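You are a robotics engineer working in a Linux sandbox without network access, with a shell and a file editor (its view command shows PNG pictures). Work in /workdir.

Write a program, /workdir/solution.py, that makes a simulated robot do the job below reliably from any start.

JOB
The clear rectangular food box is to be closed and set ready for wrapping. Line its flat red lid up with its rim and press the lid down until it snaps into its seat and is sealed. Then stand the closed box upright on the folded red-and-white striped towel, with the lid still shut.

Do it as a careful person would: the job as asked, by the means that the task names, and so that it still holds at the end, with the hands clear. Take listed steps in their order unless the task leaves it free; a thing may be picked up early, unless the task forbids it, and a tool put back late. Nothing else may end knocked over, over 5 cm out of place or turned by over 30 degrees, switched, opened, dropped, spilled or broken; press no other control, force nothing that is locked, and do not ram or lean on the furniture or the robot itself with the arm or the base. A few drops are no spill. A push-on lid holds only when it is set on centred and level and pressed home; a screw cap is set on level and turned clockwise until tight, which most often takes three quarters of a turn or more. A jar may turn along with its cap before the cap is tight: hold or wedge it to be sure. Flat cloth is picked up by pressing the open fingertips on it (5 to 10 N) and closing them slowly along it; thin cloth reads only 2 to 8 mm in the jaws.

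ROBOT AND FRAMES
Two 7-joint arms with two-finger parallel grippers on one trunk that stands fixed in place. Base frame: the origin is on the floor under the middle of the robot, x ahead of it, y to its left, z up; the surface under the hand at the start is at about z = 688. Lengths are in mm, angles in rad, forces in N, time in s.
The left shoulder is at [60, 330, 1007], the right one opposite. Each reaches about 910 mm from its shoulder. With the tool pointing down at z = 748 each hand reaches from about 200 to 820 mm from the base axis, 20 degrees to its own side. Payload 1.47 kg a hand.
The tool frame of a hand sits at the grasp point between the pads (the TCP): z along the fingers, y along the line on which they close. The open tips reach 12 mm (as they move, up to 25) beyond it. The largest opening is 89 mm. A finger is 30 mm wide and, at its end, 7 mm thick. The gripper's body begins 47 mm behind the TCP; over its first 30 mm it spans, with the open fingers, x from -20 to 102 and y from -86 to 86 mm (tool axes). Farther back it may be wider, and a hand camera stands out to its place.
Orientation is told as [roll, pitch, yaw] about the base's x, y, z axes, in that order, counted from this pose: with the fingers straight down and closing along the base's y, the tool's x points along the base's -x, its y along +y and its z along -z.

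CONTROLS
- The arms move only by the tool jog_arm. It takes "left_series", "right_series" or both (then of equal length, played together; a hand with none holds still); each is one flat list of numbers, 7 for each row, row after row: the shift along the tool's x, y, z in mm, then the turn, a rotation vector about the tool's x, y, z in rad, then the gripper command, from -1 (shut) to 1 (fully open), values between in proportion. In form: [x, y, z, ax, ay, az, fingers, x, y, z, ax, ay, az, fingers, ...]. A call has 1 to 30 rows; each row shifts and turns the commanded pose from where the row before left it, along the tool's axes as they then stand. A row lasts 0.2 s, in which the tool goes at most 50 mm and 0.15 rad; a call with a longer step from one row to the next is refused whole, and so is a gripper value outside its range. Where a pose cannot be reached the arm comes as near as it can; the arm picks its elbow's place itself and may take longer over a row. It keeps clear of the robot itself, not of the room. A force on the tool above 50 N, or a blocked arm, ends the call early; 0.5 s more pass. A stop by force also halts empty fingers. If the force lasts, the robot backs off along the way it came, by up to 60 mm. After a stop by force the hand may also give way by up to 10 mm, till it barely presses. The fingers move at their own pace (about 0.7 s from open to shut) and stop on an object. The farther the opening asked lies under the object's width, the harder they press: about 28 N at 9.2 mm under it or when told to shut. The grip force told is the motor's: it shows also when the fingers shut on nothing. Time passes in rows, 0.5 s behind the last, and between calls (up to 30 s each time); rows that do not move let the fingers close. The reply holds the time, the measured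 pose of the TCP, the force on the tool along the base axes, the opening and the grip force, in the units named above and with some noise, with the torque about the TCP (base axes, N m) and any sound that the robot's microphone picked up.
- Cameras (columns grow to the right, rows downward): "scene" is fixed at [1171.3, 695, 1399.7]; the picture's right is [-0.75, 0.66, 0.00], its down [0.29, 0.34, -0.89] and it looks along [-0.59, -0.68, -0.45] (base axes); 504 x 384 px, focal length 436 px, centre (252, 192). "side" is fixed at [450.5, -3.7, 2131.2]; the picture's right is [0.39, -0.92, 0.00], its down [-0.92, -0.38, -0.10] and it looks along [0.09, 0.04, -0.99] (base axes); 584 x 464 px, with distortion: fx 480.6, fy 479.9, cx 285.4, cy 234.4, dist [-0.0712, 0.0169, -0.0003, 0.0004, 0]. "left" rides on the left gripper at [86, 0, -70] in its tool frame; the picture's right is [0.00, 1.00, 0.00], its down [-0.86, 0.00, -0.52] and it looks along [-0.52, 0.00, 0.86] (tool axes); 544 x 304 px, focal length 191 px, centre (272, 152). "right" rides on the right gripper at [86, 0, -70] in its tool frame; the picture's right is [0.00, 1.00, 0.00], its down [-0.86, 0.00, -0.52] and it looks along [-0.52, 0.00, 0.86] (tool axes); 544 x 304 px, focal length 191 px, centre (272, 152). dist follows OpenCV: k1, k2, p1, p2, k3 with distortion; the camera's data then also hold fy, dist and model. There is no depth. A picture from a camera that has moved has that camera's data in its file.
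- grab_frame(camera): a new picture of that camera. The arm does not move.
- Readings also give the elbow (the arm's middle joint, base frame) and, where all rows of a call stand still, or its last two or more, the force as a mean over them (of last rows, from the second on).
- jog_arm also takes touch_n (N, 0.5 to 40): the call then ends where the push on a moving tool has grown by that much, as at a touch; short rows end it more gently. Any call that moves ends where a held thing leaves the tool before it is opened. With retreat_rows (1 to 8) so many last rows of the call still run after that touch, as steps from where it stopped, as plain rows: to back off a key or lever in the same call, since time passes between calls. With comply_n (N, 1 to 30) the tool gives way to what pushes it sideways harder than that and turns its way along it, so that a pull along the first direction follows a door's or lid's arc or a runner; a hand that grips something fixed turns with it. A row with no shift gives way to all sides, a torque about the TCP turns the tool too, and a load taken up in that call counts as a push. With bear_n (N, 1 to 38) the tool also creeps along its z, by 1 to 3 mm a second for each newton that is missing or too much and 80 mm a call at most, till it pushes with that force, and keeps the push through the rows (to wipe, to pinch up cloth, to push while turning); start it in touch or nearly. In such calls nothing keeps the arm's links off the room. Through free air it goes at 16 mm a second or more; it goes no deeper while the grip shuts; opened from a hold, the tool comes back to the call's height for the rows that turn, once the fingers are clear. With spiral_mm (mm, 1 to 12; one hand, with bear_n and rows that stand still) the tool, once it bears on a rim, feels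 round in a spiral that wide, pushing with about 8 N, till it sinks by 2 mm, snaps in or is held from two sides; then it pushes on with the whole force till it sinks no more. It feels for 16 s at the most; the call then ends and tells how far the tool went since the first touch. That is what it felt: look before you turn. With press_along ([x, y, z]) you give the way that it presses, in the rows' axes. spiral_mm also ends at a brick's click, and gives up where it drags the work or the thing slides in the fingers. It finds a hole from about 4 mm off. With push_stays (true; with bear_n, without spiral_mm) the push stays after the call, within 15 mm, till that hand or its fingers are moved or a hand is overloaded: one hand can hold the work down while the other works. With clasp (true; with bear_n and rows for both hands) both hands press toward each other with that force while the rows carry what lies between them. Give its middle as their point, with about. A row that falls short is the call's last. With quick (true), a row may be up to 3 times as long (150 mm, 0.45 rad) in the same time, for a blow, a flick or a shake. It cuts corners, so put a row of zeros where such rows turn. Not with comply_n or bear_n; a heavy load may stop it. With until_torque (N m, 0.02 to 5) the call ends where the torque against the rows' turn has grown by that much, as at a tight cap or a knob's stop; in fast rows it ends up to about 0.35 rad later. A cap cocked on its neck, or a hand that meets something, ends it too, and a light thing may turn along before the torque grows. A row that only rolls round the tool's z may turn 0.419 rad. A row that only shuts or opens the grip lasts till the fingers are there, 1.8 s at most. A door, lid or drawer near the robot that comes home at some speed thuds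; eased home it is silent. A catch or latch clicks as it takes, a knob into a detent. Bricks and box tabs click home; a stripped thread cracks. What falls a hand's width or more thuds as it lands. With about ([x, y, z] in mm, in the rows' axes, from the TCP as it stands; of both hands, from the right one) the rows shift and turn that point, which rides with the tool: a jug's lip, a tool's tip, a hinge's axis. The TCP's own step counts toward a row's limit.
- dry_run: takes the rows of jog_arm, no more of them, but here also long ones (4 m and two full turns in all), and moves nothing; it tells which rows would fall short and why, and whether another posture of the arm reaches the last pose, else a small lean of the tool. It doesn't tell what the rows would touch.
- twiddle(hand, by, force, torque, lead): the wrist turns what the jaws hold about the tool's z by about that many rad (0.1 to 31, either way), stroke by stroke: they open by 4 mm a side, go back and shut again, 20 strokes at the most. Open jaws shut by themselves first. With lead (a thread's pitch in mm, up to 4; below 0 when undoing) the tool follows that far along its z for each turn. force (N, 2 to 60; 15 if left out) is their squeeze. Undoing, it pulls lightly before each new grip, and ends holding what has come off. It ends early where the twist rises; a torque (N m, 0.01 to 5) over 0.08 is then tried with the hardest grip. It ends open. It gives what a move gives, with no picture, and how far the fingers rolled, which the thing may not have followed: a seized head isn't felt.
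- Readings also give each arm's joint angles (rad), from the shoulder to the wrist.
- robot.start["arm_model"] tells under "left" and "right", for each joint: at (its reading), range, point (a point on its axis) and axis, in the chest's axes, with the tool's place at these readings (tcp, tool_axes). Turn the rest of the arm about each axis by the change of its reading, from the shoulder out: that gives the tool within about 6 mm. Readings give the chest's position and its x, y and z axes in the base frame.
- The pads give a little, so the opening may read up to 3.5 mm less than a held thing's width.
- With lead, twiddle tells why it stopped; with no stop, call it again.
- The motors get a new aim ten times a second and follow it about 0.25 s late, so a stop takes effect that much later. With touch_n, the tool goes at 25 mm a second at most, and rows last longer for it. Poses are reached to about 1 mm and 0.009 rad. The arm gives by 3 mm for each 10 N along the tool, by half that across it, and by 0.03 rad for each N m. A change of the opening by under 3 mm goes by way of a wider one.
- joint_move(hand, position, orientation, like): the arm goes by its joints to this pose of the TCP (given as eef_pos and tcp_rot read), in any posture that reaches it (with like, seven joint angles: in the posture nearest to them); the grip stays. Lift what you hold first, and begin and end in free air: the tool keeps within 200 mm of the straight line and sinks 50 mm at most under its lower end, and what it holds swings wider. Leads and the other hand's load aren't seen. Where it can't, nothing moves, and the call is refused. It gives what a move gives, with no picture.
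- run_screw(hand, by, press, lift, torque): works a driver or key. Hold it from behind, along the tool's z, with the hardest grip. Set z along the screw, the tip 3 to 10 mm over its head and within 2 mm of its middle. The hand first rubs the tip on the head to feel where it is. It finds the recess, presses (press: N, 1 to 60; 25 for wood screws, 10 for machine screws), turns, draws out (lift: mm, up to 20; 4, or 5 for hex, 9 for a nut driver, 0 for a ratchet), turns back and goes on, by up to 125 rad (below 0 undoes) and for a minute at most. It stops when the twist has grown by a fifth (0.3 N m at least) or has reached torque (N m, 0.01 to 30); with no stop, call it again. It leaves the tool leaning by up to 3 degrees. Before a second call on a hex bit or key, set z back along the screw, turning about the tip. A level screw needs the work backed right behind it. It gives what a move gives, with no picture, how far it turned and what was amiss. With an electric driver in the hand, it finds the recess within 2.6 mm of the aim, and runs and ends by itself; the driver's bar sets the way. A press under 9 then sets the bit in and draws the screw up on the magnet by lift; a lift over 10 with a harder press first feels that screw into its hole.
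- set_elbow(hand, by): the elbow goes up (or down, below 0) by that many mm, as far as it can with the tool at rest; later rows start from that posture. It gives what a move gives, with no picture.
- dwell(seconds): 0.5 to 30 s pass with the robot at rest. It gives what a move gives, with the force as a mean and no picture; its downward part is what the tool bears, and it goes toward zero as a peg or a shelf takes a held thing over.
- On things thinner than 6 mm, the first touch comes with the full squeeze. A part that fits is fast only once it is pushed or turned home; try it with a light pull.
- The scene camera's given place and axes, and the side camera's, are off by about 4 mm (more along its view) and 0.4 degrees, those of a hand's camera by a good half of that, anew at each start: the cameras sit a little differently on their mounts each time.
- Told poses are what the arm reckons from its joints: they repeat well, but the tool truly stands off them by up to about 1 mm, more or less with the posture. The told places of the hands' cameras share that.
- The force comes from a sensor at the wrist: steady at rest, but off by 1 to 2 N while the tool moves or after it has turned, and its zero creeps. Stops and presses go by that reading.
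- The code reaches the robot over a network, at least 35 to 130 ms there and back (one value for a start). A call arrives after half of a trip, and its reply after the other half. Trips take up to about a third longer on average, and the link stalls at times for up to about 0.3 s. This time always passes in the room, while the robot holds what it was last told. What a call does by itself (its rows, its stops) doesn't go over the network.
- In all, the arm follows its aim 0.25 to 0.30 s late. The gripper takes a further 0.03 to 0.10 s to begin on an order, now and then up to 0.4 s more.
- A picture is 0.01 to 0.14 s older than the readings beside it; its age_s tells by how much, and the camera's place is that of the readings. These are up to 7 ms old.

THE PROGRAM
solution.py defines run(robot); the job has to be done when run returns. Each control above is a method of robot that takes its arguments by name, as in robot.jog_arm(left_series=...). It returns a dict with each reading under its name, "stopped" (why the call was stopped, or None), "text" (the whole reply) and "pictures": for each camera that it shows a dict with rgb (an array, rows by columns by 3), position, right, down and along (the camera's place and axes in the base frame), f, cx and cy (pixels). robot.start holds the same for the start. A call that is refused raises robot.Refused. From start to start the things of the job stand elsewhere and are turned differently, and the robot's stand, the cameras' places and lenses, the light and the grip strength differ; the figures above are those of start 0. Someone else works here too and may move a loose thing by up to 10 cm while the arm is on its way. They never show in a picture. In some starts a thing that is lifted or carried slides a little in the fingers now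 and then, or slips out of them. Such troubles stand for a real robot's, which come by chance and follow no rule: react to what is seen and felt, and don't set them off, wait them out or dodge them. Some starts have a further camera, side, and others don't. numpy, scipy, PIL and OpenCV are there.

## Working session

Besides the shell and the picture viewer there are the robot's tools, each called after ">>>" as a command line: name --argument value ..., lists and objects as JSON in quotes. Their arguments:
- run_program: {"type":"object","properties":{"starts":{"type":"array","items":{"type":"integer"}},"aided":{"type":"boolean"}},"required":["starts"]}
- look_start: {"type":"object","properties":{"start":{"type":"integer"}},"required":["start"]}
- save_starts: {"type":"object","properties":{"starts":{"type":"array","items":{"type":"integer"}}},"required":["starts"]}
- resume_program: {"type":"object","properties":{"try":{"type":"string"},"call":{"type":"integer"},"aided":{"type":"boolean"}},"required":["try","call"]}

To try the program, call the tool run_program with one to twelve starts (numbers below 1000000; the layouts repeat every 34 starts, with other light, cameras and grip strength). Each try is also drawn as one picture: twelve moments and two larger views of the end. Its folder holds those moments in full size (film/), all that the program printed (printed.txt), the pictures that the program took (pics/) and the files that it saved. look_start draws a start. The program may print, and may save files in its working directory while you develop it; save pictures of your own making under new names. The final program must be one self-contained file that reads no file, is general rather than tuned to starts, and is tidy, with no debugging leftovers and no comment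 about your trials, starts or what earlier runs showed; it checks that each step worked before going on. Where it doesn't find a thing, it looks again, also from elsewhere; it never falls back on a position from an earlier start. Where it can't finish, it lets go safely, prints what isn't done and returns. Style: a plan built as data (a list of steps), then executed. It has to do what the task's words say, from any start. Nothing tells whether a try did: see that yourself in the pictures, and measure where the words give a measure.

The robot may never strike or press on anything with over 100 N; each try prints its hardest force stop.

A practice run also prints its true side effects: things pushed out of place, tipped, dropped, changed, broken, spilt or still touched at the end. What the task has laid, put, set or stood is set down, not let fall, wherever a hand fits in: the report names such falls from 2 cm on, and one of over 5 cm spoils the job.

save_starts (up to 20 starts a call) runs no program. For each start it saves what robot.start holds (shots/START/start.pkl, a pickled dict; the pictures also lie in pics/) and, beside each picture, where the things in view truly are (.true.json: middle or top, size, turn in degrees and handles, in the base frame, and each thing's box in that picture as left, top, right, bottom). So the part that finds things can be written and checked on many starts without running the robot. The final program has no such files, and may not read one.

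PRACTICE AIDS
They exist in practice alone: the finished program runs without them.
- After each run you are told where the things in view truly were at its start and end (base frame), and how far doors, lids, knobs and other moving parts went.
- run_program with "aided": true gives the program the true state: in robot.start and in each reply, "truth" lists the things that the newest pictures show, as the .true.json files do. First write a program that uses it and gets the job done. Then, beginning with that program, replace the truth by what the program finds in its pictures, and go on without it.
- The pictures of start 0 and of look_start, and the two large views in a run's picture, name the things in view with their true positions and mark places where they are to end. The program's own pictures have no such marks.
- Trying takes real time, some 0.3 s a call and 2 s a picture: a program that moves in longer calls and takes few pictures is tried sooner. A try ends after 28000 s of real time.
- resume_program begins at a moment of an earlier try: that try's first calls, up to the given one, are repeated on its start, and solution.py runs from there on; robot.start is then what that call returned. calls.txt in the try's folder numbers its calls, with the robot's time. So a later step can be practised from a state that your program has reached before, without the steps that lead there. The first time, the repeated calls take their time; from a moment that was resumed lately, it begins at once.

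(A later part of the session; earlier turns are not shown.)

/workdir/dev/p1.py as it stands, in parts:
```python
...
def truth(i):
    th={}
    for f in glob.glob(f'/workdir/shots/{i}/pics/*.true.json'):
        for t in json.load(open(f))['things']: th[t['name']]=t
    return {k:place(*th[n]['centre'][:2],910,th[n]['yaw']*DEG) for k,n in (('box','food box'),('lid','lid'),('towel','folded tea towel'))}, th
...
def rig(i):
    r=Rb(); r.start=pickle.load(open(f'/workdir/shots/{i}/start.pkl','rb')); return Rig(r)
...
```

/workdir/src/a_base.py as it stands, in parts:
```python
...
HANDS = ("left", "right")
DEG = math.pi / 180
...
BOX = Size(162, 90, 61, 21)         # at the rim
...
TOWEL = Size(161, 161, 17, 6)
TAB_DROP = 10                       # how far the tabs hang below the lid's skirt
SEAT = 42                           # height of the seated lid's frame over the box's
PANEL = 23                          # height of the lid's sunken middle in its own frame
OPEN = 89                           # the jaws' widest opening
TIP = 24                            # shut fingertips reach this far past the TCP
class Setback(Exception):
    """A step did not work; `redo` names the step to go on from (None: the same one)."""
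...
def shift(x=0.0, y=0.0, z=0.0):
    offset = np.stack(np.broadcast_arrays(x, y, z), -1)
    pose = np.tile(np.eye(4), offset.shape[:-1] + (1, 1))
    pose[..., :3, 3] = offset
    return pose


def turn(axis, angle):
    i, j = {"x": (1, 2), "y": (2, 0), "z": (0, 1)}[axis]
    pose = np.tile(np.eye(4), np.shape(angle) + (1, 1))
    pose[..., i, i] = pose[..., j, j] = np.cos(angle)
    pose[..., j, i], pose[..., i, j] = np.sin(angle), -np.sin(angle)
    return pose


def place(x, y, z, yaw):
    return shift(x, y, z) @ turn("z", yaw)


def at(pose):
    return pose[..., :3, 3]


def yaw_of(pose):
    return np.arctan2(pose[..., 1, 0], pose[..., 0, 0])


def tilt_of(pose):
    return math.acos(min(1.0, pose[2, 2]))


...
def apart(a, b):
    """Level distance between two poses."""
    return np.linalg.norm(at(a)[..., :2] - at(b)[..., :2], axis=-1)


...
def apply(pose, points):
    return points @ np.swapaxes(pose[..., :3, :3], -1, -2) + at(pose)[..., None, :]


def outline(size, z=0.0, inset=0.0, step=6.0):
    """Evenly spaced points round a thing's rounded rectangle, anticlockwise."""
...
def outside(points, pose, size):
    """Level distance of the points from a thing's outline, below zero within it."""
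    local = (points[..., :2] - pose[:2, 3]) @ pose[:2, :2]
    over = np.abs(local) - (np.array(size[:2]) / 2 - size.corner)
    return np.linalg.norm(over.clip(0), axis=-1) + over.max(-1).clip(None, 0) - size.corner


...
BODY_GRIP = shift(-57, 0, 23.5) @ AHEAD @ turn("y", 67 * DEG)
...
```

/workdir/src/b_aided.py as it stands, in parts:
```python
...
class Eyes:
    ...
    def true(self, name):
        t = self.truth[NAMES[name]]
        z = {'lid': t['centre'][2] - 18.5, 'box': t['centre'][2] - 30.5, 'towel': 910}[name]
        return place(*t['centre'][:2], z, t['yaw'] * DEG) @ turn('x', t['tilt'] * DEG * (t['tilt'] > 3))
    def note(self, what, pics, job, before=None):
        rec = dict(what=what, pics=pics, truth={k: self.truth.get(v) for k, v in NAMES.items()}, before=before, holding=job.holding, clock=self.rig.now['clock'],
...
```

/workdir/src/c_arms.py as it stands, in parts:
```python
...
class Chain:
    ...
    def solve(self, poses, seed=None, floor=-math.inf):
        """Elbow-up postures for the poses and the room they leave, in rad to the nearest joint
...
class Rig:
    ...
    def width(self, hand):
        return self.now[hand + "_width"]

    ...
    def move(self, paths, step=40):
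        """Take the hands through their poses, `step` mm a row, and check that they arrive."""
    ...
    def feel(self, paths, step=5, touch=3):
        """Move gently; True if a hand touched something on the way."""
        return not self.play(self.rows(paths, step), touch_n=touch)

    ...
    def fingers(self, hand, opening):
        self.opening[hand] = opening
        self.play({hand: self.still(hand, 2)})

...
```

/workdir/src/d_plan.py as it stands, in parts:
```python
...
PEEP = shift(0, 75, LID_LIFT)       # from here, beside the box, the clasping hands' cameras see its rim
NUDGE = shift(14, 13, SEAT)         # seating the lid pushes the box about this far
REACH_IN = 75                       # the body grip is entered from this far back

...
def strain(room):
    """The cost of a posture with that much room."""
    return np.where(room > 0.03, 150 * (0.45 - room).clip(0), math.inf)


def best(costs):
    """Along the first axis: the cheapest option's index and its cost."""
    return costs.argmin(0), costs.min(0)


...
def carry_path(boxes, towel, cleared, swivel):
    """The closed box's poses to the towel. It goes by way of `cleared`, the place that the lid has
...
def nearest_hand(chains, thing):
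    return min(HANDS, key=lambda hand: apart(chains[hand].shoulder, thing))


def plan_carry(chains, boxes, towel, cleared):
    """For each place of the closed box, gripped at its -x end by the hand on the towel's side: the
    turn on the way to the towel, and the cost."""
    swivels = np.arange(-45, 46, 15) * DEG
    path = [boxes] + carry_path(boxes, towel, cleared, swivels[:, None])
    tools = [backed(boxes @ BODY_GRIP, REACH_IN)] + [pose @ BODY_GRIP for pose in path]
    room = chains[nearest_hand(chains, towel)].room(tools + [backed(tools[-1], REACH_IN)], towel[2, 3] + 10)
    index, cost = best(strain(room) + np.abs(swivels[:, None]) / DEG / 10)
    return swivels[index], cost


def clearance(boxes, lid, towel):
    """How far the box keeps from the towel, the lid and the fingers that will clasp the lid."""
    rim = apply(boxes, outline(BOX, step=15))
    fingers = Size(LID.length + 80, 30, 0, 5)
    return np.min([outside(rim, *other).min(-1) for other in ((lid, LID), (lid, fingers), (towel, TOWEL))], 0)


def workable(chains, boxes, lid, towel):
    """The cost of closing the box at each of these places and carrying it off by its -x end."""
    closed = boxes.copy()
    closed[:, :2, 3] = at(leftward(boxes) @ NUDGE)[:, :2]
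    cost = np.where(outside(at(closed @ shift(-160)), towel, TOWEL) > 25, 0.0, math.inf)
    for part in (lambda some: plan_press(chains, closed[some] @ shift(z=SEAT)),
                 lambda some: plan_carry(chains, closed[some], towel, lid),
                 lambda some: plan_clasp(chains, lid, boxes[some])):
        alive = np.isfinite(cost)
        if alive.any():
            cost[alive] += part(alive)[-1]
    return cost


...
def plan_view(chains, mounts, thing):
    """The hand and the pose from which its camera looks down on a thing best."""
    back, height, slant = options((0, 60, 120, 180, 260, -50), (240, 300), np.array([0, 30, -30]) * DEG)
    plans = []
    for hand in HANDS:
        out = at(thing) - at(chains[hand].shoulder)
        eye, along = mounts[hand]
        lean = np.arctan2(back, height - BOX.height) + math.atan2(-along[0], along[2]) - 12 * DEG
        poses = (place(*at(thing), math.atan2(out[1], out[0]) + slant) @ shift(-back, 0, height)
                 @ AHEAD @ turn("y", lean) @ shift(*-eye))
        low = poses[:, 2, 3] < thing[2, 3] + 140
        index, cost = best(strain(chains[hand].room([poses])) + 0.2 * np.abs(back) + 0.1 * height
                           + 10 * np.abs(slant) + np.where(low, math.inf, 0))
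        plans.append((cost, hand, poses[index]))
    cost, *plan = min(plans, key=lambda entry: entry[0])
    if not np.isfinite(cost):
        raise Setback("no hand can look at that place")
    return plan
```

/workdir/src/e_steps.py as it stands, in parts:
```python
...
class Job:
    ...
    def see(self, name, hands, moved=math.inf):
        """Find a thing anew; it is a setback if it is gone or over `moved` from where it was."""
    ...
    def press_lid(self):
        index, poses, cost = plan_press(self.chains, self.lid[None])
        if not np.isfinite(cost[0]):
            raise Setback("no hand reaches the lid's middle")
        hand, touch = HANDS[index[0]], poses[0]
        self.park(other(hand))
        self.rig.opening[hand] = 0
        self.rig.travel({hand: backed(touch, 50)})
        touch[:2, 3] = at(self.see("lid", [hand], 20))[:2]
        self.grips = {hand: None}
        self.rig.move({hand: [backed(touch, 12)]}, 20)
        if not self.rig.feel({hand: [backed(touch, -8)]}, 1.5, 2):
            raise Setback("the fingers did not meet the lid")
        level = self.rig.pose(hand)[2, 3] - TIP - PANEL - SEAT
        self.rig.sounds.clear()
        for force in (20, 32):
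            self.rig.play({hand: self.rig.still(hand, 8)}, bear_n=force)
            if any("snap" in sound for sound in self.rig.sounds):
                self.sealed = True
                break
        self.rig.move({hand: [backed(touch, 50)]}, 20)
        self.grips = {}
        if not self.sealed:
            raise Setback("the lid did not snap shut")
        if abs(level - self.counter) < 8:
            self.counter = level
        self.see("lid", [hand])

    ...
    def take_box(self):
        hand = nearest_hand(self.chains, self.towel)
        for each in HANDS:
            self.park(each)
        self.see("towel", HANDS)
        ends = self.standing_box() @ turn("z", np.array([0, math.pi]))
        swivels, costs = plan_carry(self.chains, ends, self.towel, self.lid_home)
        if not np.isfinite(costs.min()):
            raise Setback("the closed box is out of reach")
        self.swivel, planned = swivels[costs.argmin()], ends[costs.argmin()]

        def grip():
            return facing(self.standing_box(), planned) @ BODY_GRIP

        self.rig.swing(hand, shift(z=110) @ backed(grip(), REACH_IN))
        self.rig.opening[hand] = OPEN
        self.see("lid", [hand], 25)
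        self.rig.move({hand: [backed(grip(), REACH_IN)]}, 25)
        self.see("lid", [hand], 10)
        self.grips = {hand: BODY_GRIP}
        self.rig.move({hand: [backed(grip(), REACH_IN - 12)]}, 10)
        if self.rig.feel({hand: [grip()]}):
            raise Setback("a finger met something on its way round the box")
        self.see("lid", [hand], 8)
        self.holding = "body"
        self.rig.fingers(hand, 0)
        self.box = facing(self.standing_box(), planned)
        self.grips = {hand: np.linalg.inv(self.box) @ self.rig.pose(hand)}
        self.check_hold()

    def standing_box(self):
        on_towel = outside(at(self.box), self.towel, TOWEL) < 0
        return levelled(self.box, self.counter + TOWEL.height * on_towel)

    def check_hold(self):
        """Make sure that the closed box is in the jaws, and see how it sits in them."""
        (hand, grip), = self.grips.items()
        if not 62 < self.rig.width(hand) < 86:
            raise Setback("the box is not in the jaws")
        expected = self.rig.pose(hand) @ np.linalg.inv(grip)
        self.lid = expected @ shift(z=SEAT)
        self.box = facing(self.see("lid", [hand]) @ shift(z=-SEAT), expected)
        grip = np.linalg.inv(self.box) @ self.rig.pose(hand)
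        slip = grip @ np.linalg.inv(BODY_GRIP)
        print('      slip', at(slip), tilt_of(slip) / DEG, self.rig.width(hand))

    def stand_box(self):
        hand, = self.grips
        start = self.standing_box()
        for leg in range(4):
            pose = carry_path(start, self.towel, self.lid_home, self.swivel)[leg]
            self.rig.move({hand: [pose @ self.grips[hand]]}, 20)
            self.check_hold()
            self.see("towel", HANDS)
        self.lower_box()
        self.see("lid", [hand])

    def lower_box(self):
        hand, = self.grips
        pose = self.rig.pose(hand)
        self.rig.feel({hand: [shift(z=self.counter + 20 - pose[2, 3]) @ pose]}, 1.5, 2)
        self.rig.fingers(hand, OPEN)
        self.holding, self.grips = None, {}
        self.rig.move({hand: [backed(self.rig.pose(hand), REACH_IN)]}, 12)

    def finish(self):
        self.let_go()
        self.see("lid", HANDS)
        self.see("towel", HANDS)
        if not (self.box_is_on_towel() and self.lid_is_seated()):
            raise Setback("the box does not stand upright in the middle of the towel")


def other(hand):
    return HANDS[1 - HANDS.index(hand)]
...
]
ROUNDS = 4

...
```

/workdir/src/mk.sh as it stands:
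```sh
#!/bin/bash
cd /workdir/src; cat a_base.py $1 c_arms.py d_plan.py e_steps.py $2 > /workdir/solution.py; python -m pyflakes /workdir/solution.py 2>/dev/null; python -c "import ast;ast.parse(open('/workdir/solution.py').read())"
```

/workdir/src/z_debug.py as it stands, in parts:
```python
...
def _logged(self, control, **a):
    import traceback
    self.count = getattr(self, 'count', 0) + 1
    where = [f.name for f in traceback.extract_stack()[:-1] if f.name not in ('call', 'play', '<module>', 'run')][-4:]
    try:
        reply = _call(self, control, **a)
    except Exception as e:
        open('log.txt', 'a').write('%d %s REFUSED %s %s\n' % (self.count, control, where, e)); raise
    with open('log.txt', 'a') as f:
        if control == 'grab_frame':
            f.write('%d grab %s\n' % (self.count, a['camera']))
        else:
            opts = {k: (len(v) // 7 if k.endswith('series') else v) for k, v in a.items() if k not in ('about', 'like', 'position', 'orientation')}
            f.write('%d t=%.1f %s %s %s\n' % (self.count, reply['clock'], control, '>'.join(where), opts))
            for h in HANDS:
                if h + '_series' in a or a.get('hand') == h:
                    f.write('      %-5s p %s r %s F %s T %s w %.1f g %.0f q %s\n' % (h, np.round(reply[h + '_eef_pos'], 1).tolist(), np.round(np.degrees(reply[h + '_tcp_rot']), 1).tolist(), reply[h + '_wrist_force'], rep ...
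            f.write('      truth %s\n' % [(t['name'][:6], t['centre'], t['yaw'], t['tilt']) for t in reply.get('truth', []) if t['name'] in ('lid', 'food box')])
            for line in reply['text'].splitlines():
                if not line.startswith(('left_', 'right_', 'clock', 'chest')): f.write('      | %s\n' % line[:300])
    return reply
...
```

View /workdir/runs/022_start3/film.png

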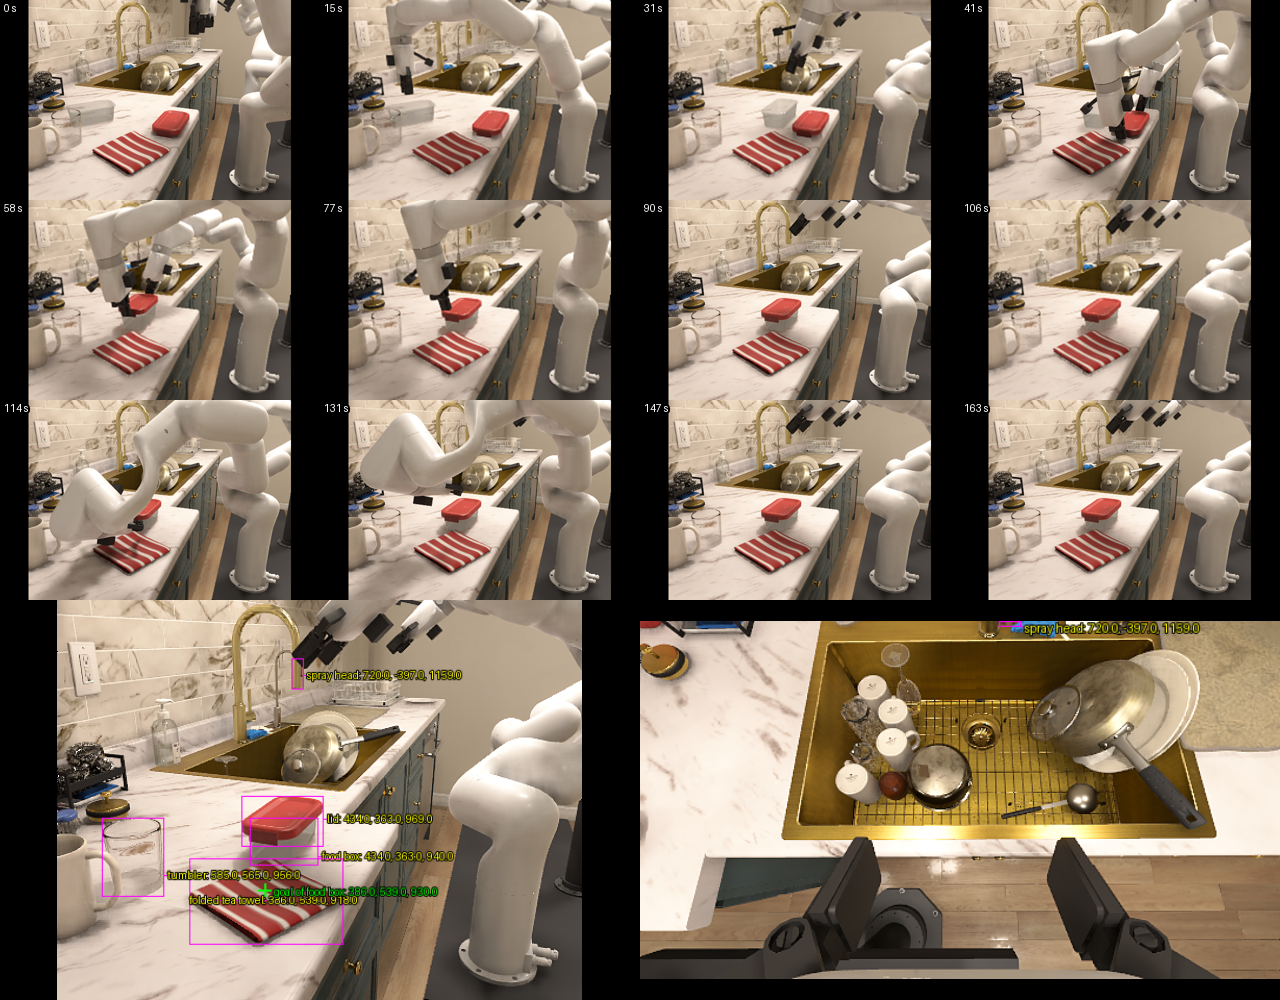

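```bash
cd /workdir/src && python - <<'EOF'
s=open('d_plan.py').read()
s=s.replace('''    index, cost = best(strain(room) + np.abs(swivels[:, None]) / DEG / 10)
    return swivels[index], cost
''','''    index, cost = best(strain(room) + np.abs(swivels[:, None]) / DEG / 10)
    return swivels[index], np.where(heel_is_clear(boxes, towel), cost, math.inf)


def heel_is_clear(boxes, towel):
    """Whether the gripper's heel, which hangs low in the body grip, stays off the towel."""
    return outside(apply(boxes, HEEL), towel, TOWEL).min(-1) > 5
''')
s=s.replace('''REACH_IN = 75 ''','''HEEL = np.array([[x, y, 0] for x in (-150, -200) for y in (-22, 22)])      # in the gripped box's frame
REACH_IN = 75 ''')
s=s.replace('''    cost = np.where(outside(at(closed @ shift(-160)), towel, TOWEL) > 25, 0.0, math.inf)
''','''    cost = np.where(heel_is_clear(closed, towel) & (clearance(closed, lid, towel) > 4), 0.0, math.inf)
''')
s=s.replace('''+ 10 * np.abs(slant) + np.where(low, math.inf, 0))''','''+ 10 * np.abs(slant) + np.where(low, math.inf, 0))
        cost += 100 * (hand != nearest_hand(chains, thing))''')
open('d_plan.py','w').write(s)

s=open('e_steps.py').read()
a=s.index('    def check_hold(self):'); b=s.index('    def finish(self):')
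s=s[:a]+'''    def check_hold(self):
        """Make sure that the closed box is in the jaws, and allow for how it sits in them now.
        Returns how far its lowest corner hangs below where a level box's would be."""
        (hand, grip), = self.grips.items()
        tool = self.rig.pose(hand)
        if not 62 < self.rig.width(hand) < 86:
            raise Setback("the box is not in the jaws")
        self.lid = self.slipped(tool @ np.linalg.inv(grip)) @ shift(z=SEAT)
        box = self.see("lid", [hand]) @ shift(z=-SEAT)
        pads = np.linalg.solve(box, tool[:, 3])[:3]
        print('      pads', pads, tilt_of(box) / DEG, self.rig.width(hand))
        if tilt_of(box) > 20 * DEG or np.linalg.norm(pads - at(BODY_GRIP)) > 20:
            raise Setback("the box has slipped too far in the jaws")
        level = place(*at(tool), yaw_of(box)) @ shift(*-pads)
        self.grips, self.droop = {hand: np.linalg.inv(level) @ tool}, np.linalg.inv(level) @ box
        return -apply(self.droop, outline(BOX, inset=10))[:, 2].min()

    def slipped(self, level):
        return level @ self.droop

    def stand_box(self):
        hand, = self.grips
        start, sag = self.standing_box(), 0
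        for leg in (0, 1, 2, 3, 3, 3):
            pose = carry_path(start, self.towel, self.lid_home, self.swivel)[leg]
            self.rig.move({hand: [shift(z=sag) @ pose @ self.grips[hand]]}, 30)
            sag = self.check_hold()
            self.see("towel", HANDS)
            if leg == 3 and apart(self.box, self.towel) < 12:
                break
        self.lower_box()

    def lower_box(self):
        """Press the box down, which also levels it in the jaws, and draw the open fingers out."""
        (hand, grip), = self.grips.items()
        pose = self.rig.pose(hand)
        self.rig.feel({hand: [shift(z=self.counter + 16 - pose[2, 3]) @ pose]}, 2, 8)
        self.rig.fingers(hand, OPEN)
        self.holding = None
        box = self.rig.pose(hand) @ np.linalg.inv(grip)
        self.lid = box @ shift(z=SEAT)
        self.rig.move({hand: [box @ shift(-50, 0, 2) @ grip]}, 8)
        self.rig.move({hand: [box @ shift(-85, 0, 15) @ grip]}, 15)
        self.grips = {}
        self.see("lid", [hand])

'''+s[b:]
s=s.replace('''        self.grips = {hand: np.linalg.inv(self.box) @ self.rig.pose(hand)}
        self.check_hold()''','''        self.grips, self.droop = {hand: np.linalg.inv(self.box) @ self.rig.pose(hand)}, np.eye(4)
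        self.check_hold()''')
open('e_steps.py','w').write(s)

s=open('b_aided.py').read()
s=s.replace('''        return place(*t['centre'][:2], z, t['yaw'] * DEG) @ turn('x', t['tilt'] * DEG * (t['tilt'] > 3))
''','''        pose = place(*t['centre'], t['yaw'] * DEG)
        axis = np.array([1.0, 0, 0])
        if name == 'lid' and 'food box' in self.truth:
            up = np.subtract(t['centre'], self.truth['food box']['centre'])
            if np.linalg.norm(up) < 40 and np.hypot(*up[:2]) > 0: axis = pose[:3, :3].T @ np.array([-up[1], up[0], 0]) / np.hypot(*up[:2])
        tilt = np.eye(4); tilt[:3, :3] = Rotation.from_rotvec(axis * t['tilt'] * DEG * (t['tilt'] > 2)).as_matrix()
        return pose @ tilt @ shift(z=z - t['centre'][2])
''')
open('b_aided.py','w').write(s)
s=open('z_debug.py').read()
s=s.replace("('call', 'play', '<module>', 'run')","('call', 'play', '<module>', 'run', '_run_code', '_run_module_as_main')").replace("if not line.startswith(('left_', 'right_', 'clock', 'chest'))","if not line.startswith(('left_', 'right_', 'clock', 'chest')) and 'joints allow' not in line")
open('z_debug.py','w').write(s)
EOF
./mk.sh b_aided.py z_debug.py; cat ../dev/p1.py
```

```text
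import pickle, json, glob, time, sys
for f in ('a_base','c_arms','d_plan'): exec(open(f'/workdir/src/{f}.py').read())
np.set_printoptions(precision=2, suppress=True, linewidth=170)
def truth(i):
    th={}
    for f in glob.glob(f'/workdir/shots/{i}/pics/*.true.json'):
        for t in json.load(open(f))['things']: th[t['name']]=t
    return {k:place(*th[n]['centre'][:2],910,th[n]['yaw']*DEG) for k,n in (('box','food box'),('lid','lid'),('towel','folded tea towel'))}, th
class Rb: pass
def rig(i):
    r=Rb(); r.start=pickle.load(open(f'/workdir/shots/{i}/start.pkl','rb')); return Rig(r)
def pp(T): return '(%.0f,%.0f,%.0f°)'%(T[0,3],T[1,3],yaw_of(T)/DEG)
if __name__=='__main__':
  for i in range(20):
    g=rig(i); w,th=truth(i); t=time.time(); ch=g.chains
    W=work_place(ch,w['box'],w['lid'],w['towel']); t1=time.time()-t
    le,c1=plan_clasp(ch,w['lid'],W[None]); hi,sw,c2=plan_carry(ch,W[None],w['towel'],w['lid'])
    hand,tk,cr,path=plan_slide(ch,w['box'],W,w['lid'])
    F=np.linalg.inv(leftward(w['lid']))@W
    print(i,'box',pp(w['box']),'W',pp(W),'s,n %.0f %.0f'%(F[0,3],-F[1,3]),'clasp',[round(le[h][0]/DEG) for h in HANDS],c1.round(),'carry',hi,sw/DEG,c2.round(),'slide',hand,at(tk).round(),'lean %.0f'%(math.acos(-tk[2,2])/DEG),len(path),'t %.1f %.1f'%(t1,time.time()-t))
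```

```bash
cd /workdir/dev && sed -i 's/hi,sw,c2=plan_carry/sw,c2=plan_carry/; s/,hi,sw\/DEG/,sw\/DEG/' p1.py && python p1.py
```

```text
0 box (733,-213,54°) W (636,-127,-80°) s,n 10 160 clasp [0, 0] [9.] carry [15.] [1.] slide right [ 0. 40. 60.] lean 6 7 t 2.9 3.2
1 box (739,-186,-30°) W (645,-116,-80°) s,n 24 158 clasp [0, 0] [9.] carry [0.] [0.] slide right [-40. -40.  60.] lean 6 7 t 2.3 2.8
2 box (726,-274,162°) W (618,-144,-80°) s,n -15 159 clasp [0, 0] [9.] carry [15.] [1.] slide right [40. 40. 60.] lean 6 7 t 3.2 3.7
3 box (610,409,49°) W (448,349,90°) s,n -1 118 clasp [-8, 12] [26.] carry [30.] [3.] slide left [ -0. -40.  60.] lean 6 7 t 1.7 2.1
4 box (548,251,28°) W (442,275,-90°) s,n -25 112 clasp [-8, 0] [30.] carry [15.] [1.] slide left [ -0. -40.  60.] lean 6 7 t 2.9 3.4
5 box (770,-245,14°) W (636,-127,-70°) s,n 10 160 clasp [0, 0] [10.] carry [0.] [0.] slide right [-40. -40.  60.] lean 13 7 t 2.3 2.7
6 box (812,-278,50°) W (637,-126,-80°) s,n 11 160 clasp [0, 0] [9.] carry [0.] [0.] slide right [-40.  40.  60.] lean 13 7 t 2.8 3.0
7 box (767,-276,-55°) W (628,-135,-70°) s,n -1 160 clasp [0, 0] [10.] carry [0.] [0.] slide right [-40. -40.  60.] lean 6 7 t 2.8 3.2
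8 box (711,-297,-113°) W (640,-190,-80°) s,n -32 157 clasp [12, 0] [11.] carry [0.] [0.] slide right [ -0. -40.  60.] lean 6 7 t 2.8 3.2
9 box (718,-268,21°) W (617,-145,-80°) s,n -16 159 clasp [0, 0] [9.] carry [0.] [0.] slide right [-40.  40.  60.] lean 6 7 t 2.4 2.8
10 box (709,-256,-17°) W (601,-162,-90°) s,n 10 160 clasp [0, -8] [28.] carry [15.] [1.] slide right [ -0. -40.  60.] lean 6 7 t 3.4 3.7
11 box (607,325,145°) W (445,310,90°) s,n 10 115 clasp [-8, 0] [30.] carry [30.] [3.] slide left [ -0. -40.  60.] lean 6 7 t 2.6 2.9
12 box (773,-230,-40°) W (663,-175,-80°) s,n -5 162 clasp [12, 0] [11.] carry [30.] [4.] slide right [ -0. -40.  60.] lean 13 7 t 1.7 2.1
13 box (624,-224,0°) W (585,-178,-90°) s,n -13 159 clasp [0, -8] [28.] carry [0.] [inf] slide right [ 0. 40. 60.] lean 6 7 t 2.6 3.1
14 box (768,-191,-69°) W (649,-110,-80°) s,n 31 157 clasp [0, 0] [9.] carry [15.] [1.] slide right [ -0. -40.  60.] lean 13 7 t 2.1 2.5
15 box (750,-175,-134°) W (650,-109,-80°) s,n 32 157 clasp [0, 0] [9.] carry [15.] [1.] slide right [ 40. -40.  60.] lean 6 7 t 2.3 2.6
16 box (750,-313,77°) W (616,-146,-80°) s,n -18 159 clasp [0, 0] [9.] carry [0.] [0.] slide right [ 0. 40. 60.] lean 6 7 t 2.5 2.9
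17 box (786,-269,-174°) W (634,-129,-80°) s,n 7 160 clasp [0, 0] [9.] carry [0.] [0.] slide right [40. 40. 60.] lean 13 7 t 2.9 3.3
18 box (881,-277,-120°) W (671,-166,-80°) s,n 6 162 clasp [12, 0] [17.] carry [15.] [1.] slide right [ 40. -40.  60.] lean 34 7 t 2.0 2.2
19 box (773,-210,151°) W (647,-117,-80°) s,n -26 160 clasp [12, 0] [11.] carry [0.] [0.] slide right [ 0. 40. 60.] lean 13 7 t 1.9 2.4
```

>>> run_program --starts '[0,3,18]' --aided true

```text
start 0: the program ran to its end; ended at 141 s after 172 calls; force stops 0; side effects: none; picture: runs/023_start0/film.png
truly, at the start (base frame, mm): food box middle [733.0, -213.0, 940.0], turned 54.0 degrees; folded tea towel middle [832.0, 224.0, 918.0], turned -174.0 degrees; spray head middle [264.0, -825.0, 1159.0], slid to -0.0 (shut 0.0, open 70.0); tap spout middle [357.0, -920.0, 1256.0], turned to -0.0 degrees (shut 0.0, open 75.0); lid middle [516.0, -21.0, 928.0], turned -135.0 degrees; soap pump middle [693.0, -762.0, 1092.0], slid to -0.0 (shut 0.0, open 13.0); steel pot middle [278.0, -659.0, 764.0], turned -135.0 degrees; mug middle [410.0, -645.0, 772.0], turned -94.0 degrees; tap lever middle [361.0, -1034.0, 1049.0], turned to 0.0 degrees (shut 0.0, open 32.0); hand soap bottle middle [696.0, -762.0, 992.0], turned -123.0 degrees; tall cut glass middle [531.0, -616.0, 785.0], turned -123.0 degrees
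truly, at the end (base frame, mm): food box middle [832.0, 224.0, 957.0], turned 116.0 degrees; folded tea towel middle [832.0, 224.0, 918.0], turned -174.0 degrees
truly, parts that move: spray head slides from 0 (shut) to 70 (open) mm: -0 at the start, -0 to -0 on the way, -0 at the end; tap spout turns from 0 (shut) to 75 (open) degrees: -0 at the start, -0 to -0 on the way, -0 at the end; soap pump slides from 0 (shut) to 13 (open) mm: -0 at the start, -0 to -0 on the way, -0 at the end; tap lever turns from 0 (shut) to 32 (open) degrees: 0 at the start, 0 to 0 on the way, 0 at the end; wide unit top drawer slides from 0 (shut) to 420 (open) mm: 0 at the start, 0 to 0 on the way, 0 at the end; dial turns from 0 (shut) to 355 (open) degrees: 0 at the start, 0 to 0 on the way, 0 at the end
, [516.0, -21.0, 928.0], -135.0, 0)] w [0.0, 0.0] []
          10 lid [('lid', [516.0, -21.0, 928.0], -135.0, 0)] w [0.0, 0.0] []
          11 lid [('lid', [516.0, -21.0, 928.0], -135.0, 0)] w [0.0, 0.0] []
          12 lid [('lid', [518.0, -20.0, 929.0], -135.0, 0)] w [0.0, 0.0] []
  61.0 s  line the lid up with the rim
          13 box [('box', [653.0, -107.0, 940.0], 100.0, 0)] w [0.0, 0.0] []
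          14 lid [('lid', [635.0, -95.0, 971.0], -79.0, 0)] w [0.0, 0.0] []
  86.2 s  press the lid home
          15 lid [('lid', [635.0, -95.0, 971.0], -79.0, 0)] w [0.0, 0.0] []
          16 lid [('lid', [635.0, -95.0, 969.0], -79.0, 0)] w [0.0, 0.0] ['heard: snap']
 102.7 s  pick up the closed box
          17 towel [('towel', [832.0, 224.0, 918.0], -174.0, 0)] w [0.0, 0.0] ['heard: snap']
          18 lid [('lid', [635.0, -95.0, 969.0], -79.0, 0)] w [0.0, 0.0] ['heard: snap']
          19 lid [('lid', [635.0, -95.0, 969.0], -79.0, 0)] w [88.8, 0.0] ['heard: snap']
          20 lid [('lid', [635.0, -95.0, 969.0], -79.0, 0)] w [88.8, 0.0] ['heard: snap']
          21 lid [('lid', [635.0, -95.0, 969.0], -79.0, 0)] w [78.4, 0.0] ['heard: snap']
      pads [-58.2   0.5  25.9] 0.0 78.4
 119.7 s  stand the box on the towel
          22 lid [('lid', [635.0, -95.0, 1003.0], -79.0, 0)] w [78.4, 0.0] ['heard: snap']
      pads [-58.1   0.6  26.1] 0.0 78.4
          23 towel [('towel', [832.0, 224.0, 918.0], -174.0, 0)] w [78.4, 0.0] ['heard: snap']
          24 lid [('lid', [566.0, -51.0, 1003.0], -79.0, 0)] w [78.4, 0.0] ['heard: snap']
      pads [-58.3   0.   26.2] 0.0 78.4
          25 towel [('towel', [832.0, 224.0, 918.0], -174.0, 0)] w [78.4, 0.0] ['heard: snap']
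          26 lid [('lid', [698.0, 87.0, 1003.0], -72.0, 0)] w [78.4, 0.0] ['heard: snap']
      pads [-58.4  -0.6  25.4] 0.0 78.4
          27 towel [('towel', [832.0, 224.0, 918.0], -174.0, 0)] w [78.4, 0.0] ['heard: snap']
          28 lid [('lid', [831.0, 224.0, 1003.0], -64.0, 0)] w [78.4, 0.0] ['heard: snap']
      pads [-57.8   0.6  25.3] 0.0 78.4
          29 towel [('towel', [832.0, 224.0, 918.0], -174.0, 0)] w [78.4, 0.0] ['heard: snap']
          30 lid [('lid', [832.0, 224.0, 986.0], -64.0, 0)] w [88.8, 0.0] ['heard: snap']
 136.3 s  clear the hands and check the result
          31 lid [('lid', [832.0, 224.0, 986.0], -64.0, 0)] w [88.8, 0.0] ['heard: snap']
          32 towel [('towel', [832.0, 224.0, 918.0], -174.0, 0)] w [88.8, 0.0] ['heard: snap']
Done: the closed box stands on the towel.

start 3: the program ran to its end; ended at 125 s after 155 calls; force stops 0; side effects: none; picture: runs/023_start3/film.png
truly, at the start (base frame, mm): food box middle [610.0, 409.0, 940.0], turned 49.0 degrees; folded tea towel middle [384.0, 552.0, 918.0], turned 67.0 degrees; lid middle [330.0, 350.0, 928.0], turned -90.0 degrees; spray boost button middle [702.0, -396.0, 1164.0], slid to -0.0 (shut 0.0, open 2.0); spray head middle [720.0, -397.0, 1159.0], slid to -0.0 (shut 0.0, open 70.0)
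truly, at the end (base frame, mm): food box middle [384.0, 552.0, 957.0], turned 121.0 degrees; folded tea towel middle [384.0, 552.0, 918.0], turned 67.0 degrees; spray boost button middle [702.0, -396.0, 1164.0], slid to -0.0 (shut 0.0, open 2.0); lid middle [384.0, 552.0, 986.0], turned -59.0 degrees; spray head middle [720.0, -397.0, 1159.0], slid to -0.0 (shut 0.0, open 70.0); tumbler middle [585.0, 565.0, 956.0], turned -90.0 degrees
truly, parts that move: spray boost button slides from 0 (shut) to 2 (open) mm: -0 at the start, -0 to -0 on the way, -0 at the end; spray head slides from 0 (shut) to 70 (open) mm: -0 at the start, -0 to -0 on the way, -0 at the end; wide unit top drawer slides from 0 (shut) to 420 (open) mm: 0 at the start, 0 to 0 on the way, 0 at the end
       6 lid [('lid', [330.0, 350.0, 928.0], -90.0, 0)] w [0.0, 0.0] []
          7 lid [('lid', [330.0, 350.0, 928.0], -90.0, 0)] w [0.0, 0.0] []
          8 lid [('lid', [330.0, 350.0, 928.0], -90.0, 0)] w [0.0, 0.0] []
          9 lid [('lid', [332.0, 349.0, 929.0], -89.0, 0)] w [0.0, 0.0] []
  47.1 s  line the lid up with the rim
          10 box [('box', [446.0, 349.0, 940.0], 90.0, 0)] w [0.0, 0.0] []
          11 lid [('lid', [431.0, 363.0, 971.0], -90.0, 0)] w [0.0, 0.0] []
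  72.3 s  press the lid home
          12 lid [('lid', [431.0, 363.0, 971.0], -90.0, 0)] w [0.0, 0.0] []
          13 lid [('lid', [433.0, 363.0, 969.0], -90.0, 0)] w [0.0, 0.0] ['heard: snap']
  87.9 s  pick up the closed box
          14 towel [('towel', [384.0, 552.0, 918.0], 67.0, 0)] w [0.0, 0.0] ['heard: snap']
          15 lid [('lid', [433.0, 363.0, 969.0], -90.0, 0)] w [0.0, 0.0] ['heard: snap']
          16 lid [('lid', [433.0, 363.0, 969.0], -90.0, 0)] w [88.8, 0.0] ['heard: snap']
          17 lid [('lid', [433.0, 363.0, 969.0], -90.0, 0)] w [88.8, 0.0] ['heard: snap']
          18 lid [('lid', [433.0, 363.0, 969.0], -90.0, 0)] w [78.4, 0.0] ['heard: snap']
      pads [-58.   -0.2  26.3] 0.0 78.4
 102.6 s  stand the box on the towel
          19 lid [('lid', [433.0, 363.0, 1003.0], -90.0, 0)] w [78.4, 0.0] ['heard: snap']
      pads [-58.3   0.8  25.8] 0.0 78.4
          20 towel [('towel', [384.0, 552.0, 918.0], 67.0, 0)] w [78.4, 0.0] ['heard: snap']
          21 lid [('lid', [372.0, 355.0, 1003.0], -90.0, 0)] w [78.4, 0.0] ['heard: snap']
      pads [-57.7   0.3  25.5] 0.0 78.4
          22 towel [('towel', [384.0, 552.0, 918.0], 67.0, 0)] w [78.4, 0.0] ['heard: snap']
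          23 lid [('lid', [379.0, 454.0, 1003.0], -76.0, 0)] w [78.4, 0.0] ['heard: snap']
      pads [-58.6  -0.4  26.2] 0.0 78.4
          24 towel [('towel', [384.0, 552.0, 918.0], 67.0, 0)] w [78.4, 0.0] ['heard: snap']
          25 lid [('lid', [383.0, 552.0, 1003.0], -59.0, 0)] w [78.4, 0.0] ['heard: snap']
      pads [-58.9   0.4  25.7] 0.0 78.4
          26 towel [('towel', [384.0, 552.0, 918.0], 67.0, 0)] w [78.4, 0.0] ['heard: snap']
          27 lid [('lid', [384.0, 552.0, 986.0], -59.0, 0)] w [88.8, 0.0] ['heard: snap']
 118.0 s  clear the hands and check the result
          28 lid [('lid', [384.0, 552.0, 986.0], -59.0, 0)] w [88.8, 0.0] ['heard: snap']
          29 towel [('towel', [384.0, 552.0, 918.0], 67.0, 0)] w [88.8, 0.0] ['heard: snap']
Done: the closed box stands on the towel.

start 18: the program ran to its end; ended at 153 s after 174 calls; force stops 0; side effects: none; picture: runs/023_start18/film.png
truly, at the start (base frame, mm): food box middle [881.0, -277.0, 940.0], turned -120.0 degrees; folded tea towel middle [843.0, 217.0, 918.0], turned 105.0 degrees; lid middle [552.0, -56.0, 928.0], turned -135.0 degrees
truly, at the end (base frame, mm): food box middle [845.0, 215.0, 957.0], turned -60.0 degrees; folded tea towel middle [843.0, 217.0, 918.0], turned 105.0 degrees
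truly, parts that move: wide unit top drawer slides from 0 (shut) to 420 (open) mm: 0 at the start, 0 to 0 on the way, 0 at the end
 lid [('lid', [552.0, -56.0, 928.0], -135.0, 0)] w [0.0, 0.0] []
          11 lid [('lid', [552.0, -56.0, 928.0], -135.0, 0)] w [0.0, 0.0] []
          12 lid [('lid', [554.0, -54.0, 928.0], -134.0, 0)] w [0.0, 0.0] []
  67.2 s  line the lid up with the rim
          13 box [('box', [664.0, -167.0, 940.0], -91.0, 0)] w [0.0, 0.0] []
          14 lid [('lid', [649.0, -153.0, 971.0], -90.0, 0)] w [0.0, 0.0] []
  92.5 s  press the lid home
          15 lid [('lid', [649.0, -153.0, 971.0], -90.0, 0)] w [0.0, 0.0] []
          16 lid [('lid', [649.0, -153.0, 969.0], -90.0, 0)] w [0.0, 0.0] ['heard: snap']
 109.7 s  pick up the closed box
          17 towel [('towel', [843.0, 217.0, 918.0], 105.0, 0)] w [0.0, 0.0] ['heard: snap']
          18 lid [('lid', [649.0, -153.0, 969.0], -90.0, 0)] w [0.0, 0.0] ['heard: snap']
          19 lid [('lid', [649.0, -153.0, 969.0], -90.0, 0)] w [88.8, 0.0] ['heard: snap']
          20 lid [('lid', [649.0, -153.0, 969.0], -90.0, 0)] w [88.8, 0.0] ['heard: snap']
          21 lid [('lid', [650.0, -154.0, 969.0], -90.0, 0)] w [78.3, 0.0] ['heard: snap']
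      pads [-58.4  -0.5  25.8] 0.0 78.3
 126.5 s  stand the box on the towel
          22 lid [('lid', [650.0, -157.0, 985.0], -90.0, 13)] w [79.2, 0.0] ['heard: snap']
      pads [-56.5  -1.2  29.8] 13.000000000000025 79.2
          23 towel [('towel', [843.0, 217.0, 918.0], 105.0, 0)] w [79.2, 0.0] ['heard: snap']
          24 lid [('lid', [593.0, -99.0, 1016.0], -90.0, 13)] w [79.2, 0.0] ['heard: snap']
      pads [-55.6  -0.5  30. ] 13.000000000000025 79.2
          25 towel [('towel', [843.0, 217.0, 918.0], 105.0, 0)] w [79.2, 0.0] ['heard: snap']
          26 lid [('lid', [720.0, 56.0, 1019.0], -75.0, 13)] w [79.2, 0.0] ['heard: snap']
      pads [-55.4  -0.4  29.9] 13.000000000000025 79.2
          27 towel [('towel', [843.0, 217.0, 918.0], 105.0, 0)] w [79.2, 0.0] ['heard: snap']
          28 lid [('lid', [846.0, 213.0, 1016.0], -59.0, 13)] w [79.2, 0.0] ['heard: snap']
      pads [-55.8   0.3  31.2] 13.000000000000025 79.2
          29 towel [('towel', [843.0, 217.0, 918.0], 105.0, 0)] w [79.2, 0.0] ['heard: snap']
          30 lid [('lid', [845.0, 215.0, 986.0], -59.0, 0)] w [88.8, 0.0] ['heard: snap']
 147.3 s  clear the hands and check the result
          31 lid [('lid', [845.0, 215.0, 986.0], -59.0, 0)] w [88.8, 0.0] ['heard: snap']
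          32 towel [('towel', [843.0, 217.0, 918.0], 105.0, 0)] w [88.8, 0.0] ['heard: snap']
Done: the closed box stands on the towel.
```

```bash
cd /workdir/src && python - <<'EOF'
s=open('z_debug.py').read()
s+='''
import builtins
def print(*a):
    text = ' '.join(map(str, a))
    open('notes.txt', 'a').write(text + '\\n'); open('log.txt', 'a').write('## ' + text + '\\n')
    if 'setback' in text or 'one:' in text: builtins.print(text.strip())
'''
open('z_debug.py','w').write(s)
s=open('a_base.py').read()
s=s.replace("SEAT = 42                           # height of the seated lid's frame over the box's","SEAT = 40.5                         # height of the shut lid's frame over the box's")
open('a_base.py','w').write(s)
s=open('d_plan.py').read()
s=s.replace("NUDGE = shift(14, 13, SEAT)         #","NUDGE = shift(14, 13, SEAT + 1.5)   #")
open('d_plan.py','w').write(s)
s=open('e_steps.py').read()
s=s.replace("level = self.rig.pose(hand)[2, 3] - TIP - PANEL - SEAT","level = self.rig.pose(hand)[2, 3] - TIP - PANEL - NUDGE[2, 3]").replace("ROUNDS = 4","ROUNDS = 6")
open('e_steps.py','w').write(s)
EOF
./mk.sh b_aided.py z_debug.py
```

```text
(no output)
```

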